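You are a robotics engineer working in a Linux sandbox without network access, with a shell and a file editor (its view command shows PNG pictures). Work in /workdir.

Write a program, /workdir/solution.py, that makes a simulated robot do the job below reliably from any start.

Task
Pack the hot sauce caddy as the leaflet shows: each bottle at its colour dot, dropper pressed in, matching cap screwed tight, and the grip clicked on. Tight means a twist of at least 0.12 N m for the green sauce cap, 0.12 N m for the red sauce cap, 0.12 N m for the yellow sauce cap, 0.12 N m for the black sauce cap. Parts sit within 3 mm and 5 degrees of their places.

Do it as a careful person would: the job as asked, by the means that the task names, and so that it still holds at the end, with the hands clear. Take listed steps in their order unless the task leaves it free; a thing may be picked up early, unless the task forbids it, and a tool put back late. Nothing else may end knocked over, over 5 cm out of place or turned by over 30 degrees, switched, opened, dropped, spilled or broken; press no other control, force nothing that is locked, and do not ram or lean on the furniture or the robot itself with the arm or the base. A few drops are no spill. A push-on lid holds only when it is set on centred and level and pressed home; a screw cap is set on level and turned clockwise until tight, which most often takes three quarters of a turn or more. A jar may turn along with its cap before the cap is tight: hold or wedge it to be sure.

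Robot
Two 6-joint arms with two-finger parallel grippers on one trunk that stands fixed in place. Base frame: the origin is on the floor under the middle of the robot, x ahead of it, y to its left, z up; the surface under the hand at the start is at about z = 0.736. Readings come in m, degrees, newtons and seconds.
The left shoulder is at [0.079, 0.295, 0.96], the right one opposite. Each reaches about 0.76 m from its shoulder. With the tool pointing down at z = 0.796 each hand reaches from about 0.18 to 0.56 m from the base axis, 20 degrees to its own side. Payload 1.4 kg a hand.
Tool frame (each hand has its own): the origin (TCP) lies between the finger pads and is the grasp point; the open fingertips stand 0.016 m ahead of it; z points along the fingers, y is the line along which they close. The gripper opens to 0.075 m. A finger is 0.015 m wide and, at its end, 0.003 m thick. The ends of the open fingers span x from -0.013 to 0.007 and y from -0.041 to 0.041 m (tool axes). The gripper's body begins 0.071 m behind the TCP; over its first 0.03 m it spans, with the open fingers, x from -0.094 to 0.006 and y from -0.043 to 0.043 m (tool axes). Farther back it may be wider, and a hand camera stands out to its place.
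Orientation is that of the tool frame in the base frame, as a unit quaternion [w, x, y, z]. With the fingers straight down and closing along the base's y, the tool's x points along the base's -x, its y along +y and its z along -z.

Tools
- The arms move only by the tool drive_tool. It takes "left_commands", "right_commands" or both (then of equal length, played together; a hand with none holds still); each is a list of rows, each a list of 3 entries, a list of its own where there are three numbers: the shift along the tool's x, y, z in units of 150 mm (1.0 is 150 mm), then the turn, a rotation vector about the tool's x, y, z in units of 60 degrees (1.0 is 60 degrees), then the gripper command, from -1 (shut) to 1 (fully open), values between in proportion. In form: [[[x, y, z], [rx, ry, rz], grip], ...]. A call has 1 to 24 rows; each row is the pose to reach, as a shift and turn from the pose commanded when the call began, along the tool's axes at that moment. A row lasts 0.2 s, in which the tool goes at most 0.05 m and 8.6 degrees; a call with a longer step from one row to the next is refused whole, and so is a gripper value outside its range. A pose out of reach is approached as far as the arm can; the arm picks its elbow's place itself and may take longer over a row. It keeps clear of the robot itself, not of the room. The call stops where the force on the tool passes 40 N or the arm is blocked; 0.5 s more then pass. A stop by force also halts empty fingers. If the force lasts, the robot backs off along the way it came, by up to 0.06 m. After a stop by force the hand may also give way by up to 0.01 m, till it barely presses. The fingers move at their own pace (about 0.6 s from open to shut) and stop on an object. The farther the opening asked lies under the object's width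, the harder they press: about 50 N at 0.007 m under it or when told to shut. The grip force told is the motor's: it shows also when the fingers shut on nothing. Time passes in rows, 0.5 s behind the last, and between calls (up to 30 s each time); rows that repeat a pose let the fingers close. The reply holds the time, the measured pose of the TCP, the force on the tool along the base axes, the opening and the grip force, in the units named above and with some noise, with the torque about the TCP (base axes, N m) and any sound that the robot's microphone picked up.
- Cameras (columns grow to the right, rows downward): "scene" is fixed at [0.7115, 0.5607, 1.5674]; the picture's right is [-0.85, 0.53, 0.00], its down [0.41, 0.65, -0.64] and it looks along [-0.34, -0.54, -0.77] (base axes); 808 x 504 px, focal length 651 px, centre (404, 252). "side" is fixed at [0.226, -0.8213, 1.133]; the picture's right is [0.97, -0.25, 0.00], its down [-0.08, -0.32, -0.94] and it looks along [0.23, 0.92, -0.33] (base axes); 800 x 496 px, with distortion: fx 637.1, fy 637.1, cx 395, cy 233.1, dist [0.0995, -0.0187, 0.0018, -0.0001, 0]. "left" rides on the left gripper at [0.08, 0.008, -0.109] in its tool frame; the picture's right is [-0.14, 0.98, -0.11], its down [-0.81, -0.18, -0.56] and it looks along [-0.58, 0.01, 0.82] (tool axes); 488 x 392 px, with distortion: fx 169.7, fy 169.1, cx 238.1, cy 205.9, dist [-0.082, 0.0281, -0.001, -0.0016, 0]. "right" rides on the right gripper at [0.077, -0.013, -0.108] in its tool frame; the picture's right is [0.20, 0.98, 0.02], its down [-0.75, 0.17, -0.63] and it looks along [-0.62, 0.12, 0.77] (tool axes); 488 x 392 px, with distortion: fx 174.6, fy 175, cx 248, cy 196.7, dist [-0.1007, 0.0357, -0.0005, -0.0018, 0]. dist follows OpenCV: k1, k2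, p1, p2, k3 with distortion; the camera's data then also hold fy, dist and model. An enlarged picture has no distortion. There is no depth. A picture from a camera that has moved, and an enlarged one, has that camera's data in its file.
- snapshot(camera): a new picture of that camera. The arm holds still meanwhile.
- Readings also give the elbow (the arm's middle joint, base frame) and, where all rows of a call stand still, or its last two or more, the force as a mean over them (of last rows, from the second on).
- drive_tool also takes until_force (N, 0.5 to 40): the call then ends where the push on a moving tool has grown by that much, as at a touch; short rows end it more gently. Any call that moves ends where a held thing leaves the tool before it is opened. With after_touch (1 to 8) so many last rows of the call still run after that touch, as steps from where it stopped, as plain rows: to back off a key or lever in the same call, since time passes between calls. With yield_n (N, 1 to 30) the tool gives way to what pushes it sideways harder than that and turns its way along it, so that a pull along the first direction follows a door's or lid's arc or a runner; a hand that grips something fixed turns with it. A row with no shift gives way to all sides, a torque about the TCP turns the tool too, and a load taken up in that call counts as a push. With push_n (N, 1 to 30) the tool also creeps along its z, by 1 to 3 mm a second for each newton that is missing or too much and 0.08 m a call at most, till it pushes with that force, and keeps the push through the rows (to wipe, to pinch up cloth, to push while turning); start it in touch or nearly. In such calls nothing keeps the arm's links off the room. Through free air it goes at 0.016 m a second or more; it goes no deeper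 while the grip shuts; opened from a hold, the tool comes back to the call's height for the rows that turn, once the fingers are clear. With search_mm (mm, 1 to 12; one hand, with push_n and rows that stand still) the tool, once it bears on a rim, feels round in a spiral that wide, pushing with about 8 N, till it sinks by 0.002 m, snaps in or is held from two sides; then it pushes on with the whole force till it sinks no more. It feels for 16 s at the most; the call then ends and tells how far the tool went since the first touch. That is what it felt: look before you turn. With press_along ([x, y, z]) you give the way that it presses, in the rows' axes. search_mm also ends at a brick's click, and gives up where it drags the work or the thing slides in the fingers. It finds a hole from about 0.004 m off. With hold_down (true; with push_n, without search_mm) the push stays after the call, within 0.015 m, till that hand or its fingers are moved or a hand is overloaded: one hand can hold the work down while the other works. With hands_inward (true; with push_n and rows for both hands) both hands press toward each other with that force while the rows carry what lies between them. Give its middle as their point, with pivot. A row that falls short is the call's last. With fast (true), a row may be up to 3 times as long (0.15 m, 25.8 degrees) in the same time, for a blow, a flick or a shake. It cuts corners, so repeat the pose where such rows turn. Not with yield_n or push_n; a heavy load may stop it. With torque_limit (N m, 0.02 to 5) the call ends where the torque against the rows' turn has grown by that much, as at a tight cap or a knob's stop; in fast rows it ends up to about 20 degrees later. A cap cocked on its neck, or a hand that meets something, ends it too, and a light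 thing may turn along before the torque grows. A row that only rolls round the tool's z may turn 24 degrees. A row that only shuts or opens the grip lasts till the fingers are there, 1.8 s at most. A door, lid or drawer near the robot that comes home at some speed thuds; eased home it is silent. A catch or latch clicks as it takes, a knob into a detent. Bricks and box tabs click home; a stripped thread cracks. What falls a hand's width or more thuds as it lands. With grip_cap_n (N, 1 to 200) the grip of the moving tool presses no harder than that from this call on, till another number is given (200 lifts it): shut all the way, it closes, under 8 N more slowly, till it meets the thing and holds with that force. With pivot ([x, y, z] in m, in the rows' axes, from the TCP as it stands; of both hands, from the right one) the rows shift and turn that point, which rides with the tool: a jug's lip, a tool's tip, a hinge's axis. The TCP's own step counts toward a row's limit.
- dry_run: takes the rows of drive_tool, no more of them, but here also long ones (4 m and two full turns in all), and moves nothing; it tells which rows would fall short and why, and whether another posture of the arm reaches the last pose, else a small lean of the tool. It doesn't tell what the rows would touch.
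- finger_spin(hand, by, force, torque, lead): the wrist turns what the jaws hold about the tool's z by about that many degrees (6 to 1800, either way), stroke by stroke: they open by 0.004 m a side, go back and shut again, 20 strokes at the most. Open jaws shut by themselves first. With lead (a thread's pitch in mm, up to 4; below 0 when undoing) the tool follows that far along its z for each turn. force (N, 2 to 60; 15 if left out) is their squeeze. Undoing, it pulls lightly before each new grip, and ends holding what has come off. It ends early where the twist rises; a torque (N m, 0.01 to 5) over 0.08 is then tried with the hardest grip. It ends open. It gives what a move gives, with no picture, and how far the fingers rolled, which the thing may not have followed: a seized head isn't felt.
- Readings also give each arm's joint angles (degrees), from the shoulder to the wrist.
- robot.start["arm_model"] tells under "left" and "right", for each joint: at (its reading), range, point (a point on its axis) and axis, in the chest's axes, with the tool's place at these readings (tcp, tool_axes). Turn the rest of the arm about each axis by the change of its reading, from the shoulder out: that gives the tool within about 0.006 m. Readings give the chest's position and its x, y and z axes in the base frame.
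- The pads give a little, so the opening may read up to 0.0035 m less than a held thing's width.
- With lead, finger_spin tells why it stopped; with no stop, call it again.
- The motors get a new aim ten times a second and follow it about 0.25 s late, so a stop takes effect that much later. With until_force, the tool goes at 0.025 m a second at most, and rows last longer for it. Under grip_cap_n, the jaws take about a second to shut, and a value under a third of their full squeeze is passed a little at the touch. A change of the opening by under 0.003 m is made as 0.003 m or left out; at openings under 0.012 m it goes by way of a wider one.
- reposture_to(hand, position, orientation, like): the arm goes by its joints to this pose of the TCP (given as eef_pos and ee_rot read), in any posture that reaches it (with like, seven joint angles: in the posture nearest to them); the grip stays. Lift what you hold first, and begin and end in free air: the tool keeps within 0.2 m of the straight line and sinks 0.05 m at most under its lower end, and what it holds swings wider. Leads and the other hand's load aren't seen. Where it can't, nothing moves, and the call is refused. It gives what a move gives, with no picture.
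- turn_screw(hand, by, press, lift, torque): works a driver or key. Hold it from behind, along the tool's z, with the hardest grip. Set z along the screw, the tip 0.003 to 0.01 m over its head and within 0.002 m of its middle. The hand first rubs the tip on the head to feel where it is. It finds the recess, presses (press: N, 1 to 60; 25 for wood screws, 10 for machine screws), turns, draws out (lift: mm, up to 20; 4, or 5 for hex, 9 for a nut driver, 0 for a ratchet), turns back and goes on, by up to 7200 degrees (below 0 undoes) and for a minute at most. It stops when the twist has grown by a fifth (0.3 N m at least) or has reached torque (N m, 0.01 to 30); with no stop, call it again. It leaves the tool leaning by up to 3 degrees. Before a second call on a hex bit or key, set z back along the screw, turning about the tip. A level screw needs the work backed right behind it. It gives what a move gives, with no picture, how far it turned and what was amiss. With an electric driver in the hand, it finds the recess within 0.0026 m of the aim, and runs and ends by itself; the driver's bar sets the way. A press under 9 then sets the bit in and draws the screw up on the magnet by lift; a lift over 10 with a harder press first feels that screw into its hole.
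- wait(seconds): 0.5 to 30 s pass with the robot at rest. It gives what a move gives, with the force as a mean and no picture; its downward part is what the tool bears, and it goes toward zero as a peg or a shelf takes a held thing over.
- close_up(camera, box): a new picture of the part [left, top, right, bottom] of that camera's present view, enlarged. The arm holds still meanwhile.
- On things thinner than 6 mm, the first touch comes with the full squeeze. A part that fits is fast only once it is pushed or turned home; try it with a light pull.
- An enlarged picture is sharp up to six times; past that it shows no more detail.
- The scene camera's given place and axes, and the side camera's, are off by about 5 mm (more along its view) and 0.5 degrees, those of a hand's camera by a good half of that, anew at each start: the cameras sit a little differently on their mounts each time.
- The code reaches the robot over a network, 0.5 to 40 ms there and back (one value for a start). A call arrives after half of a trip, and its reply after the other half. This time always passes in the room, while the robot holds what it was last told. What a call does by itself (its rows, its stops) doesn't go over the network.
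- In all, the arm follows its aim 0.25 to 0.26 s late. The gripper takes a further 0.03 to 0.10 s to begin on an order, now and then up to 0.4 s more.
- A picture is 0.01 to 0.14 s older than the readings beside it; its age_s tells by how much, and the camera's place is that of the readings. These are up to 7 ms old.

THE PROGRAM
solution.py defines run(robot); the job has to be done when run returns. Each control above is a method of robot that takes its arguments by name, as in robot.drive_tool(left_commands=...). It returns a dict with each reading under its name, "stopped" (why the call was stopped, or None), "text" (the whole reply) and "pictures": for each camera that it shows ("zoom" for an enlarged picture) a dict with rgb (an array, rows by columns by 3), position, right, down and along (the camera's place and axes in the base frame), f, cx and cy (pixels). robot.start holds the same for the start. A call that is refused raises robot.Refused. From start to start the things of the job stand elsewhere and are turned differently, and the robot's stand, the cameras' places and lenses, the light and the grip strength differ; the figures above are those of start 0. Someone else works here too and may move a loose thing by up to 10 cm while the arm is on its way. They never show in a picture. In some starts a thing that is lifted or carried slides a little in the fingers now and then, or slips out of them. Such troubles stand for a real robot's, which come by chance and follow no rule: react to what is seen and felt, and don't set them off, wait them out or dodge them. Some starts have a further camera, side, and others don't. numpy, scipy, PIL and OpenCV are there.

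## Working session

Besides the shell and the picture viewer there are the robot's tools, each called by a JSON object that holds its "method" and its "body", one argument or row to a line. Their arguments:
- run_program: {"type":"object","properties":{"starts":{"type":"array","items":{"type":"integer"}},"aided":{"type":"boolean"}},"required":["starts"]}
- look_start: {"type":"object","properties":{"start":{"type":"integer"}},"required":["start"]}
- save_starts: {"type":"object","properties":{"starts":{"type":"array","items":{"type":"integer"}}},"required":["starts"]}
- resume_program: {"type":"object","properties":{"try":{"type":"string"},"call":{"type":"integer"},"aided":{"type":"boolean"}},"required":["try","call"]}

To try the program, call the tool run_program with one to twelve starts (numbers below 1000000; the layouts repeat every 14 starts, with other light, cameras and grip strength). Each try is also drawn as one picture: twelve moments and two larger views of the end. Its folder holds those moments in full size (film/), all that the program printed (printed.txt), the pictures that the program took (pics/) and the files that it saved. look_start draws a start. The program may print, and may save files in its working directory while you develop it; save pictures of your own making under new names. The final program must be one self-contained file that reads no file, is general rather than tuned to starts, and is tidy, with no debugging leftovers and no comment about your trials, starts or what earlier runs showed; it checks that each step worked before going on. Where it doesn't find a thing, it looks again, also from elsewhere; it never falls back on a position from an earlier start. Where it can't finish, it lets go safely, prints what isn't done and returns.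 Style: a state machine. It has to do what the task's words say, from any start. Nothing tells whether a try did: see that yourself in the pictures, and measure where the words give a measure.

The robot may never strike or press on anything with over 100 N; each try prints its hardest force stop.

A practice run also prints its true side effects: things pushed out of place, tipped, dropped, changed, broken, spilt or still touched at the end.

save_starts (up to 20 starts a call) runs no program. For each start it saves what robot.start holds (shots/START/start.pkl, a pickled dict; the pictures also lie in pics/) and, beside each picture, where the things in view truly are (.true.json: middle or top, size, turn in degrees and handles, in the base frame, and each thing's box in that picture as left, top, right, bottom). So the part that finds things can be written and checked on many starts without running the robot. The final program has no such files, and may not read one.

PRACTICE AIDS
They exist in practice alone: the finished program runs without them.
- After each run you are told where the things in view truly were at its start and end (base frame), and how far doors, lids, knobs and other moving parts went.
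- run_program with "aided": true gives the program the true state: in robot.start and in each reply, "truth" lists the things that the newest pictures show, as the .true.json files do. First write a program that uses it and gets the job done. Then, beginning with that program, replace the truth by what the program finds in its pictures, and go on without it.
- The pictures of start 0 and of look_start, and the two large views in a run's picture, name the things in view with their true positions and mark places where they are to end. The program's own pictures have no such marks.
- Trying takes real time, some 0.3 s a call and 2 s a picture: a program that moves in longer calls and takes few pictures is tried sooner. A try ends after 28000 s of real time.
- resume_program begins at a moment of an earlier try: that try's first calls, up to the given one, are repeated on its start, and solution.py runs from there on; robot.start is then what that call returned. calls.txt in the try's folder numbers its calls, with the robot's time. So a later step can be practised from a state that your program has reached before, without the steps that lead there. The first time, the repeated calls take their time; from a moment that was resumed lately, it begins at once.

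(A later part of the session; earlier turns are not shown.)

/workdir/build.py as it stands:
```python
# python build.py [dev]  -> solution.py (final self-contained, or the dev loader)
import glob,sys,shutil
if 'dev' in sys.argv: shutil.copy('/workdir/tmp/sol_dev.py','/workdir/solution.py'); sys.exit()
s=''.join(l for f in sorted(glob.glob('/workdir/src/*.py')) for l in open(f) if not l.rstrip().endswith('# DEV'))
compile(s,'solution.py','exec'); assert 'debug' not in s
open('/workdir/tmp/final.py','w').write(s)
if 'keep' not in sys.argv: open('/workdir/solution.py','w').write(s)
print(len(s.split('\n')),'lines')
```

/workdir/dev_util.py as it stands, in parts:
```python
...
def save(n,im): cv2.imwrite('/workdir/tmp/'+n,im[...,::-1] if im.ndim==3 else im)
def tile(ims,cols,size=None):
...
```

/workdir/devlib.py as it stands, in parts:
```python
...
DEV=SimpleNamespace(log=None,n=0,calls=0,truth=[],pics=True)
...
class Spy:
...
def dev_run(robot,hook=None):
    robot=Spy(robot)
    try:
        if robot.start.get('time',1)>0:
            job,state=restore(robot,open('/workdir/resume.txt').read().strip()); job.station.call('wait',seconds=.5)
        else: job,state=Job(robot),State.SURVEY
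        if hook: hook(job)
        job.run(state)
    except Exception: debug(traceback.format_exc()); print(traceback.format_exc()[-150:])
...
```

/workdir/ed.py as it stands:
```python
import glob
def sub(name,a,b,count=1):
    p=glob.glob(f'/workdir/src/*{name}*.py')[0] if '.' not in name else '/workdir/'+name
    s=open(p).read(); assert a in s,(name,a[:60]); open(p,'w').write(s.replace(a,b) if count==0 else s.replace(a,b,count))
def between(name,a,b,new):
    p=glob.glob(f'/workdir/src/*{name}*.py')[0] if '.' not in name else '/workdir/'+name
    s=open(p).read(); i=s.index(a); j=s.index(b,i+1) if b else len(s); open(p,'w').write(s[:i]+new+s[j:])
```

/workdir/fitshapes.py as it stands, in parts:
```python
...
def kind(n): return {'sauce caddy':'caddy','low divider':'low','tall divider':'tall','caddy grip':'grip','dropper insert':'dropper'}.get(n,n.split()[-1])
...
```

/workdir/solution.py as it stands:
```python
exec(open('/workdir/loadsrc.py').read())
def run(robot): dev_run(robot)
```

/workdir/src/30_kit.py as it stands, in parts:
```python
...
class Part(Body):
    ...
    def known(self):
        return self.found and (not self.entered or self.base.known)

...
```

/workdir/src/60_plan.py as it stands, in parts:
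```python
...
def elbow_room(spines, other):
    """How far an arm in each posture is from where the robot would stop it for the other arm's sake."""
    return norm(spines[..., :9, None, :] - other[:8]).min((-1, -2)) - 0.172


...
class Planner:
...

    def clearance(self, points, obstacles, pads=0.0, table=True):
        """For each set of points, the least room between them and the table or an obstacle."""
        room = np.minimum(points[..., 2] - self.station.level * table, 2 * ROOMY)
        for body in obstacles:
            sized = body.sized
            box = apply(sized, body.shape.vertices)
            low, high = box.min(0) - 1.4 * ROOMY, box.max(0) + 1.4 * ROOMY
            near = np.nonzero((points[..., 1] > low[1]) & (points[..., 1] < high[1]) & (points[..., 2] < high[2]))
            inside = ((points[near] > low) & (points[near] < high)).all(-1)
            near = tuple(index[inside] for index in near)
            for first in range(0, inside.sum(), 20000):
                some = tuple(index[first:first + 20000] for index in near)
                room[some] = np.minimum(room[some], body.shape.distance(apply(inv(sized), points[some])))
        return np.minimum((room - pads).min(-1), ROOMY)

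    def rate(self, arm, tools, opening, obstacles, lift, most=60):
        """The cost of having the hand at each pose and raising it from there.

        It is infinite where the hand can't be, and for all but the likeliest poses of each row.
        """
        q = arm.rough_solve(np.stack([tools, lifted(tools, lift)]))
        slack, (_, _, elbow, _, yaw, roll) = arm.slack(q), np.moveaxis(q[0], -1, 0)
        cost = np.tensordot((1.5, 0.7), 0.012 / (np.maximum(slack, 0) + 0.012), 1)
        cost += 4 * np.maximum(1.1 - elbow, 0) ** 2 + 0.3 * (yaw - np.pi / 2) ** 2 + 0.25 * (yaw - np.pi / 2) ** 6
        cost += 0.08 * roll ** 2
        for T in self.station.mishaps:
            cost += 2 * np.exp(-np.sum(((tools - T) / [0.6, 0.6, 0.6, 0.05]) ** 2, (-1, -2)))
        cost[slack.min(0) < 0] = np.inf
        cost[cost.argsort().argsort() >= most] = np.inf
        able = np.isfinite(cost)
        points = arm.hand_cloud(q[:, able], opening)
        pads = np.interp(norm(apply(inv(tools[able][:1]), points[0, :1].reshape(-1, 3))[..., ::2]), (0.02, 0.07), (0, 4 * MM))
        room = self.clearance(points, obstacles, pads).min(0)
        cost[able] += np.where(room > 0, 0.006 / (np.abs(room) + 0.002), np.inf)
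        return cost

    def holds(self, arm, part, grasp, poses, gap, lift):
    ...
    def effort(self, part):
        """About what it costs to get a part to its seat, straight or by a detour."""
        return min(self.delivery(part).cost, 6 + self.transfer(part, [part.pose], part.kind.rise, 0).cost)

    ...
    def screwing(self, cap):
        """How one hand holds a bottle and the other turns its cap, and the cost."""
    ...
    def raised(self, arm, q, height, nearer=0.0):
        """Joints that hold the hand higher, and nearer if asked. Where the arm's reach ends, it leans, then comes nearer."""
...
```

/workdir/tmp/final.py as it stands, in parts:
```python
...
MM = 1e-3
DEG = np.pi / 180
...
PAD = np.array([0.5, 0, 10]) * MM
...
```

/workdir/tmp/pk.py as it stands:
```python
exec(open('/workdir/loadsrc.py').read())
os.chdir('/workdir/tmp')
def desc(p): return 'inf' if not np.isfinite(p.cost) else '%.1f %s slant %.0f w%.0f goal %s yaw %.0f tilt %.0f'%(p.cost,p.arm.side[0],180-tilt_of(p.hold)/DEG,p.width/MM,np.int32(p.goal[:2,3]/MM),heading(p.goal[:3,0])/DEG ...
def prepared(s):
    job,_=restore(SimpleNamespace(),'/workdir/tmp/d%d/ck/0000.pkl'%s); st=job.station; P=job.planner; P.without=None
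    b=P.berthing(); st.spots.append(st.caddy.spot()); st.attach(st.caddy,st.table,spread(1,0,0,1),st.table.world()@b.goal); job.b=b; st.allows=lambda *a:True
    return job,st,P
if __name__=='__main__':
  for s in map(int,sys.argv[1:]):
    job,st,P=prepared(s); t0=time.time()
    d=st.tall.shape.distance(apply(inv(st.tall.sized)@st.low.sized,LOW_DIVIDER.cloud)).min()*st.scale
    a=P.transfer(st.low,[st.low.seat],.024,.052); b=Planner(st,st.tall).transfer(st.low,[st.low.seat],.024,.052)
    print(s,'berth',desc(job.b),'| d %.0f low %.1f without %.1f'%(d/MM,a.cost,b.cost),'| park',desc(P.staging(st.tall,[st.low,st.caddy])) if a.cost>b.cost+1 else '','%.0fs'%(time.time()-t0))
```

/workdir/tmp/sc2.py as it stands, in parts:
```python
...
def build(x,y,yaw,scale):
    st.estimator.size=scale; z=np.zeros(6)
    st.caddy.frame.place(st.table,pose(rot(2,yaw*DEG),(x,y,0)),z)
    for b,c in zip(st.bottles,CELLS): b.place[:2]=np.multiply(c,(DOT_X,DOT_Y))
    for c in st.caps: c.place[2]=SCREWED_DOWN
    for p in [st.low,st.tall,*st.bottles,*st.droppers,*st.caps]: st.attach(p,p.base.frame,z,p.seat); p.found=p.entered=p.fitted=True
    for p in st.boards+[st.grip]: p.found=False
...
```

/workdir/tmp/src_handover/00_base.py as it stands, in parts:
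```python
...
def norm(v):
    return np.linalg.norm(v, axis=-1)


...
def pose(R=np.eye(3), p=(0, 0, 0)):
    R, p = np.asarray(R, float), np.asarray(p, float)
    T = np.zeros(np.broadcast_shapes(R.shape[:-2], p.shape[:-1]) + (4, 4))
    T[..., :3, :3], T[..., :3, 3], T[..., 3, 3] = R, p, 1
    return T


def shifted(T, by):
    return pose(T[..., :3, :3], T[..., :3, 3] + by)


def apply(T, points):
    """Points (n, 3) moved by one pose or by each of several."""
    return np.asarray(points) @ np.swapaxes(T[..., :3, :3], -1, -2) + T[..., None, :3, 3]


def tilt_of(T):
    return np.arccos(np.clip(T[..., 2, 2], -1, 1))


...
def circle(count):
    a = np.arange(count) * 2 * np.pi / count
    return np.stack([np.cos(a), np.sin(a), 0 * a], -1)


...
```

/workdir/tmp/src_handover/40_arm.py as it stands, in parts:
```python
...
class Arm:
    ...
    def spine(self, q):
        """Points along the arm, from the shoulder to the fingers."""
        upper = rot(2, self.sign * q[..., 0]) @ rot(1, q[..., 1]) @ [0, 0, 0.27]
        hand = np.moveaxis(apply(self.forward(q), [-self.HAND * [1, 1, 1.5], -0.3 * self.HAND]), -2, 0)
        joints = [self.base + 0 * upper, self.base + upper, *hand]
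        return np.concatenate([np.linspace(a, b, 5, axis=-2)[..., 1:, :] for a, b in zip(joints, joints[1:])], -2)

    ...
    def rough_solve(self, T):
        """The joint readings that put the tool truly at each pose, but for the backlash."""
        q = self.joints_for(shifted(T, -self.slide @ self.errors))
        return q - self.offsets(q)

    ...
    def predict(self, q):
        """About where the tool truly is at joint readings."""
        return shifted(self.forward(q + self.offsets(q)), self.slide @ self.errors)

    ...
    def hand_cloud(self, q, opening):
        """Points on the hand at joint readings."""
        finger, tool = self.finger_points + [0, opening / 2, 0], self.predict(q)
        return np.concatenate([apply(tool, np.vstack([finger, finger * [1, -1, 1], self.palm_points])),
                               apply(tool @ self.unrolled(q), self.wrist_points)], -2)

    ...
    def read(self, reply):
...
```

```bash
cd /workdir && grep -n "pads = " src/60_plan.py && (python tmp/ho.py 0 1 2 > tmp/o1.txt 2>&1 &  python tmp/ho.py 3 4 5 > tmp/o2.txt 2>&1; wait; cat tmp/o1.txt tmp/o2.txt)
```

```text
70:        pads = np.interp(norm(apply(inv(tools[able][:1]), points[0, :1].reshape(-1, 3))[..., ::2]), (0.02, 0.07), (0, 4 * MM))
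Traceback (most recent call last):
  File "/workdir/tmp/ho.py", line 6, in <module>
    job,st,P=prepared(s); p=getattr(st,what); z=spread(1,1,1,1)
             ~~~~~~~~^^^
  File "<string>", line 6, in prepared
  File "/workdir/src/60_plan.py", line 143, in berthing
    return self.transfer(station.caddy, poses[chosen], 0.018, 0.015, cost[chosen])
           ~~~~~~~~~~~~~^^^^^^^^^^^^^^^^^^^^^^^^^^^^^^^^^^^^^^^^^^^^^^^^^^^^^^^^^^
  File "/workdir/src/60_plan.py", line 93, in transfer
    (taking,), (hold,) = self.holds(arm, part, grasp, [part.pose], TAKING_GAP, rise)
                         ~~~~~~~~~~^^^^^^^^^^^^^^^^^^^^^^^^^^^^^^^^^^^^^^^^^^^^^^^^^
  File "/workdir/src/60_plan.py", line 79, in holds
    cost = self.rate(arm, tools, opening, self.obstacles(arm, [part]), lift, 60 // len(poses) + 2)
  File "/workdir/src/60_plan.py", line 71, in rate
    room = self.clearance(points, obstacles, pads).min(0)
           ~~~~~~~~~~~~~~^^^^^^^^^^^^^^^^^^^^^^^^^
  File "/workdir/src/60_plan.py", line 52, in clearance
    return np.minimum((room - pads).min(-1), ROOMY)
                       ~~~~~^~~~~~
ValueError: operands could not be broadcast together with shapes (2,0,646) (0,0) 
Traceback (most recent call last):
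  File "/workdir/tmp/ho.py", line 6, in <module>
    job,st,P=prepared(s); p=getattr(st,what); z=spread(1,1,1,1)
             ~~~~~~~~^^^
  File "<string>", line 6, in prepared
  File "/workdir/src/60_plan.py", line 143, in berthing
    return self.transfer(station.caddy, poses[chosen], 0.018, 0.015, cost[chosen])
           ~~~~~~~~~~~~~^^^^^^^^^^^^^^^^^^^^^^^^^^^^^^^^^^^^^^^^^^^^^^^^^^^^^^^^^^
  File "/workdir/src/60_plan.py", line 93, in transfer
    (taking,), (hold,) = self.holds(arm, part, grasp, [part.pose], TAKING_GAP, rise)
                         ~~~~~~~~~~^^^^^^^^^^^^^^^^^^^^^^^^^^^^^^^^^^^^^^^^^^^^^^^^^
  File "/workdir/src/60_plan.py", line 79, in holds
    cost = self.rate(arm, tools, opening, self.obstacles(arm, [part]), lift, 60 // len(poses) + 2)
  File "/workdir/src/60_plan.py", line 71, in rate
    room = self.clearance(points, obstacles, pads).min(0)
           ~~~~~~~~~~~~~~^^^^^^^^^^^^^^^^^^^^^^^^^
  File "/workdir/src/60_plan.py", line 52, in clearance
    return np.minimum((room - pads).min(-1), ROOMY)
                       ~~~~~^~~~~~
ValueError: operands could not be broadcast together with shapes (2,0,652) (0,0) 
```

```bash
cd /workdir && python - <<'EOF'
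from ed import *
between('60_',"        points = arm.hand_cloud(q[:, able], opening)","        return cost\n","""        if able.any():
            points = arm.hand_cloud(q[:, able], opening)
            from_pads = norm(apply(inv(tools[able][0]), points[0, 0])[:, ::2])
            room = self.clearance(points, obstacles, np.interp(from_pads, (0.02, 0.07), (0, 4 * MM))).min(0)
            cost[able] += np.where(room > 0, 0.006 / (np.abs(room) + 0.002), np.inf)
""")
sub('60_',"obstacles, pads=0.0, table=True","obstacles, margins=0.0, table=True")
sub('60_',"(room - pads)","(room - margins)")
EOF
(python tmp/ho.py 0 1 2 > tmp/o1.txt 2>&1 &  python tmp/ho.py 3 4 5 > tmp/o2.txt 2>&1; wait; cat tmp/o1.txt tmp/o2.txt | tail -32)
```

```text
0 low 90 [572 -95 750] FAIL effort inf 6s
0 low 90 [475 -55 741] FAIL effort inf 6s
0 grip 90 [ 438 -115  758] 11.4 [-1  0  0] 3.8 seat 3s
0 grip 180 [543 -96 759] 14.5 [-1  0  0] 7.4 [-1  0  0] 2.3 seat 7s
0 tall 90 [564 -55 750] FAIL effort inf 1s
1 low 90 [504 -66 744] FAIL effort 13.5 5s
1 low 90 [ 384 -139  744] FAIL effort inf 5s
1 grip 90 [ 450 -109  761] 16.7 [0 1 0] 10.5 [-1  0  0] 3.2 seat 6s
1 grip 180 [ 467 -118  762] 15.2 [ 0  0 -1] 9.1 [-1  0  0] 2.2 seat 8s
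1 tall 90 [ 603 -113  754] FAIL effort inf 1s
2 low 90 [ 469 -160  761] FAIL effort 12.5 6s
2 low 90 [ 412 -115  761] 13.6 [-1  0  0] 5.0 seat 6s
2 grip 90 [ 453 -209  768] FAIL effort inf 3s
2 grip 180 [ 520 -151  769] 10.6 [-1  0  0] 3.8 seat 4s
2 tall 90 [ 475 -135  761] 21.1 [0 1 0] 8.2 seat 1s
3 low 90 [523 -95 748] FAIL effort inf 6s
3 low 90 [509  76 738] FAIL effort inf 6s
3 grip 90 [513 -48 755] 15.7 [-1  0  0] 7.0 [-1  0  0] 2.3 seat 6s
3 grip 180 [414 -61 756] FAIL effort inf 4s
3 tall 90 [529  60 738] FAIL effort inf 1s
4 low 90 [ 464 -203  754] FAIL effort 12.5 5s
4 low 90 [ 492 -145  754] 23.0 [0 1 0] 12.2 [-1  0  0] 2.1 seat 10s
4 grip 90 [ 401 -158  763] 10.3 [-1  0  0] 3.4 seat 3s
4 grip 180 [ 409 -142  764] 16.3 [-1  0  0] 7.7 [-1  0  0] 2.6 seat 6s
4 tall 90 [ 513 -116  754] FAIL effort 13.0 1s
5 low 90 [455 -91 763] FAIL effort inf 5s
5 low 90 [ 470 -119  763] FAIL effort 13.1 5s
5 grip 90 [451 -78 771] FAIL effort inf 3s
5 grip 180 [ 371 -103  772] FAIL effort inf 3s
5 tall 90 [534 -55 763] FAIL effort inf 1s
```

```bash
cd /workdir && cat >> devlib.py <<'EOF'
def topview(st,mark=None,label=''):
    im=np.full((330,560,3),255,np.uint8); px=lambda p:np.int32(np.column_stack([(.4-p[:,1])*700,(.75-p[:,0])*700]))
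    for p in sorted(st.known(),key=lambda p:(p is mark,bool(p.kind.grasps))):
        h=cv2.convexHull(px(apply(p.sized,p.shape.vertices))); cv2.polylines(im,[h],True,(255,0,0) if p is mark else (0,0,0),1+(p is mark))
        if p.kind is PARTS_BOARD:
            for q in px(apply(p.sized,p.shape.points)): cv2.circle(im,tuple(q),0,(0,120,0))
    cv2.putText(im,label,(3,14),0,.5,(0,0,255),1); return im
EOF
cat > tmp/ho2.py <<'EOF'
src=open('/workdir/tmp/ho.py').read().split("    for k in range(4):")[0]
ims=[]
exec(src+"""    if what=='low' or what=='tall' and s<2: ims.append(topview(st,p,'%d %s %.1f'%(s,what,P.effort(p))))
""")
from dev_util import *
os.chdir('/workdir'); save('a.png',tile(ims,3))
EOF
PYTHONPATH=/workdir python tmp/ho2.py 0 1 2 3 4
```

```text
Traceback (most recent call last):
  File "/workdir/tmp/ho2.py", line 3, in <module>
    exec(src+"""    if what=='low' or what=='tall' and s<2: ims.append(topview(st,p,'%d %s %.1f'%(s,what,P.effort(p))))
    ~~~~^^^^^^^^^^^^^^^^^^^^^^^^^^^^^^^^^^^^^^^^^^^^^^^^^^^^^^^^^^^^^^^^^^^^^^^^^^^^^^^^^^^^^^^^^^^^^^^^^^^^^^^^^^^^^^^
  File "<string>", line 2, in <module>
  File "<string>", line 1, in <module>
  File "<string>", line 2, in <module>
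  File "/workdir/src/00_base.py", line 12, in <module>
    import cv2
ModuleNotFoundError: No module named 'cv2'
```

View /workdir/tmp/a.png

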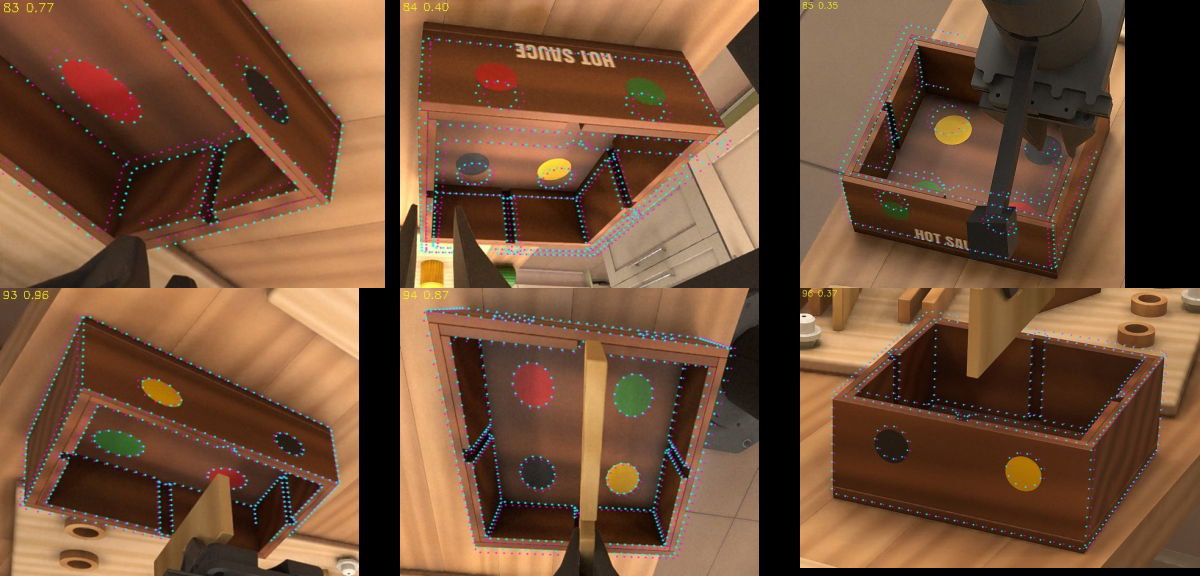

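```bash
cd /workdir && sed -i "s|^from dev_util|sys.path.insert(0,'/workdir')\nfrom dev_util|" tmp/ho2.py && python tmp/ho2.py 0 1 2 3 4
```

```text
(no output)
```

View /workdir/tmp/a.png

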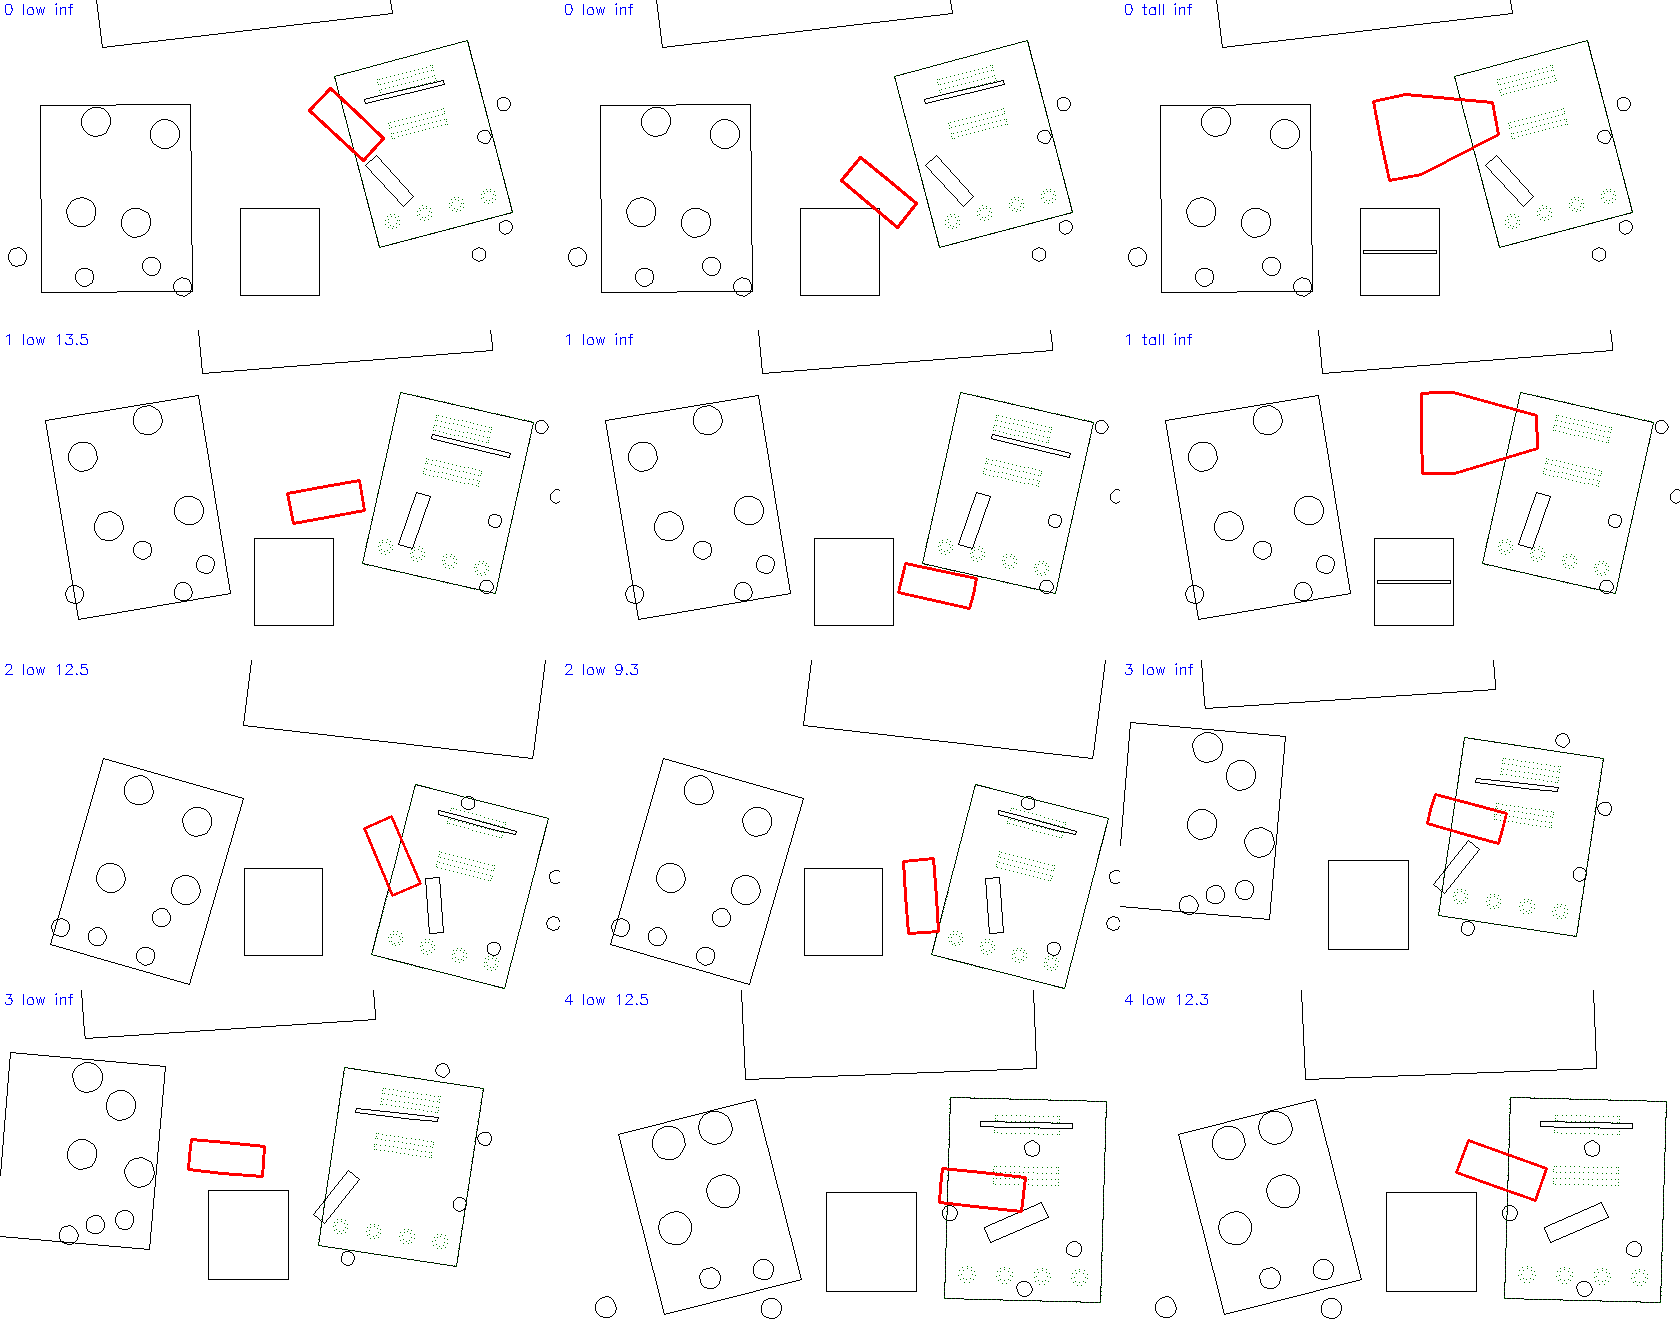

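```bash
cd /workdir && for s in $(seq 0 53); do ls shots/$s/pics | grep -q side || echo -n "$s($((s%14))) "; done; echo; cat tmp/sc3.py; rm -rf runs/*/pics; du -sh runs
```

```text
import sys; B=sys.argv[1:]; sys.argv=[sys.argv[0],'x']
exec(open('/workdir/tmp/sc2.py').read())
if B[0]!='0': SHOULDER_GRASPS[:]=[Grasp((-2,0,float(B[0])),-s*DEG,28.5+(109-float(B[0]))*.72) for s in (84,80,75,68,60,52)]
for a in st.arms: a.errors[:9]=0
for yaw in (0,20,45):
  print('yaw',yaw)
  for x in (.31,.35,.39,.43,.47,.51):
    row=[]
    for y in ((0,.05,.1,.15) if not yaw else (-.1,-.05,0,.05,.1)):
        build(x,y,yaw,1.03); o=''
        for cap in st.caps:
            p=P.screwing(cap); o+='%d'%((5*len(p.stroke)-5)//10) if np.isfinite(p.cost) else '-'
        row.append(o)
    print(x,*row,flush=True)
print(time.process_time())
2.5G	runs
```

```bash
cd /workdir && python - <<'EOF'
from ed import *
sub('devlib.py',"    robot=Spy(robot)\n","    robot=Spy(robot); DEV.start=int(os.getcwd().split('start')[-1].split('_')[0])\n    if str(DEV.start) in open('/workdir/noside.txt').read().split(): robot.start.get('pictures',{}).pop('side',None)\n")
EOF
echo "17 19 22 23 27" > noside.txt
cat > tmp/t.py <<'EOF'
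import sys; sys.argv=[sys.argv[0],'x']
exec(open('/workdir/tmp/sc2.py').read())
n=[0]
def al(*a): n[0]+=1; return True
st.allows=al
for x,y,s in((.39,0,.93),(.39,.055,1.05),(.39,.105,1)):
    build(x,y,0,s); t0=time.time()
    for cap in st.caps:
        p=P.screwing(cap); q=p.arm.rough_solve(cap.base.pose@p.hold); r=p.turner.rough_solve(shifted(p.stroke,cap.pose[:3,3]))
        print(x,y,'%.1f'%p.cost,p.turner.side,5*len(p.stroke)-5,'slant %.0f'%(180-tilt_of(p.stroke[0])/DEG),'elbow %.0f'%(elbow_room(p.turner.spine(r),p.arm.spine(q)).min()/MM),n,(p.turner.predict(P.raised(p.turner,r[0],.035))@pose(p=PAD)-p.turner.predict(r[0])@pose(p=PAD))[:3,3]/MM)
    print(time.time()-t0)
EOF
python tmp/t.py; python build.py dev
```

```text
0.39 0 5.8 left 70 slant 14 elbow 65 [4] [-0.0  0.1 34.9]
0.39 0 5.5 left 70 slant 14 elbow 64 [8] [-0.1  0.1 35.0]
0.39 0 6.4 right 70 slant 14 elbow 60 [14] [-0.0 -0.1 35.0]
0.39 0 6.0 right 70 slant 14 elbow 57 [16] [-0.1 -0.1 35.0]
2.3508100509643555
0.39 0.055 7.8 left 40 slant 7 elbow 64 [18] [-0.0  0.1 35.0]
0.39 0.055 5.6 left 75 slant 14 elbow 88 [22] [-0.1  0.0 35.0]
0.39 0.055 6.2 right 70 slant 14 elbow 39 [29] [-0.0 -0.1 35.0]
0.39 0.055 8.2 right 35 slant 21 elbow 57 [33] [-0.1 -0.1 34.9]
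1.798233985900879
0.39 0.105 7.7 left 50 slant 21 elbow 115 [36] [-0.1  0.0 34.9]
0.39 0.105 5.9 left 70 slant 14 elbow 106 [39] [-0.1  0.0 34.9]
0.39 0.105 13.1 right 25 slant 28 elbow 94 [45] [-0.0 -0.1 34.9]
0.39 0.105 10.3 right 40 slant 28 elbow 34 [51] [-0.1 -0.1 34.9]
1.796675205230713
```

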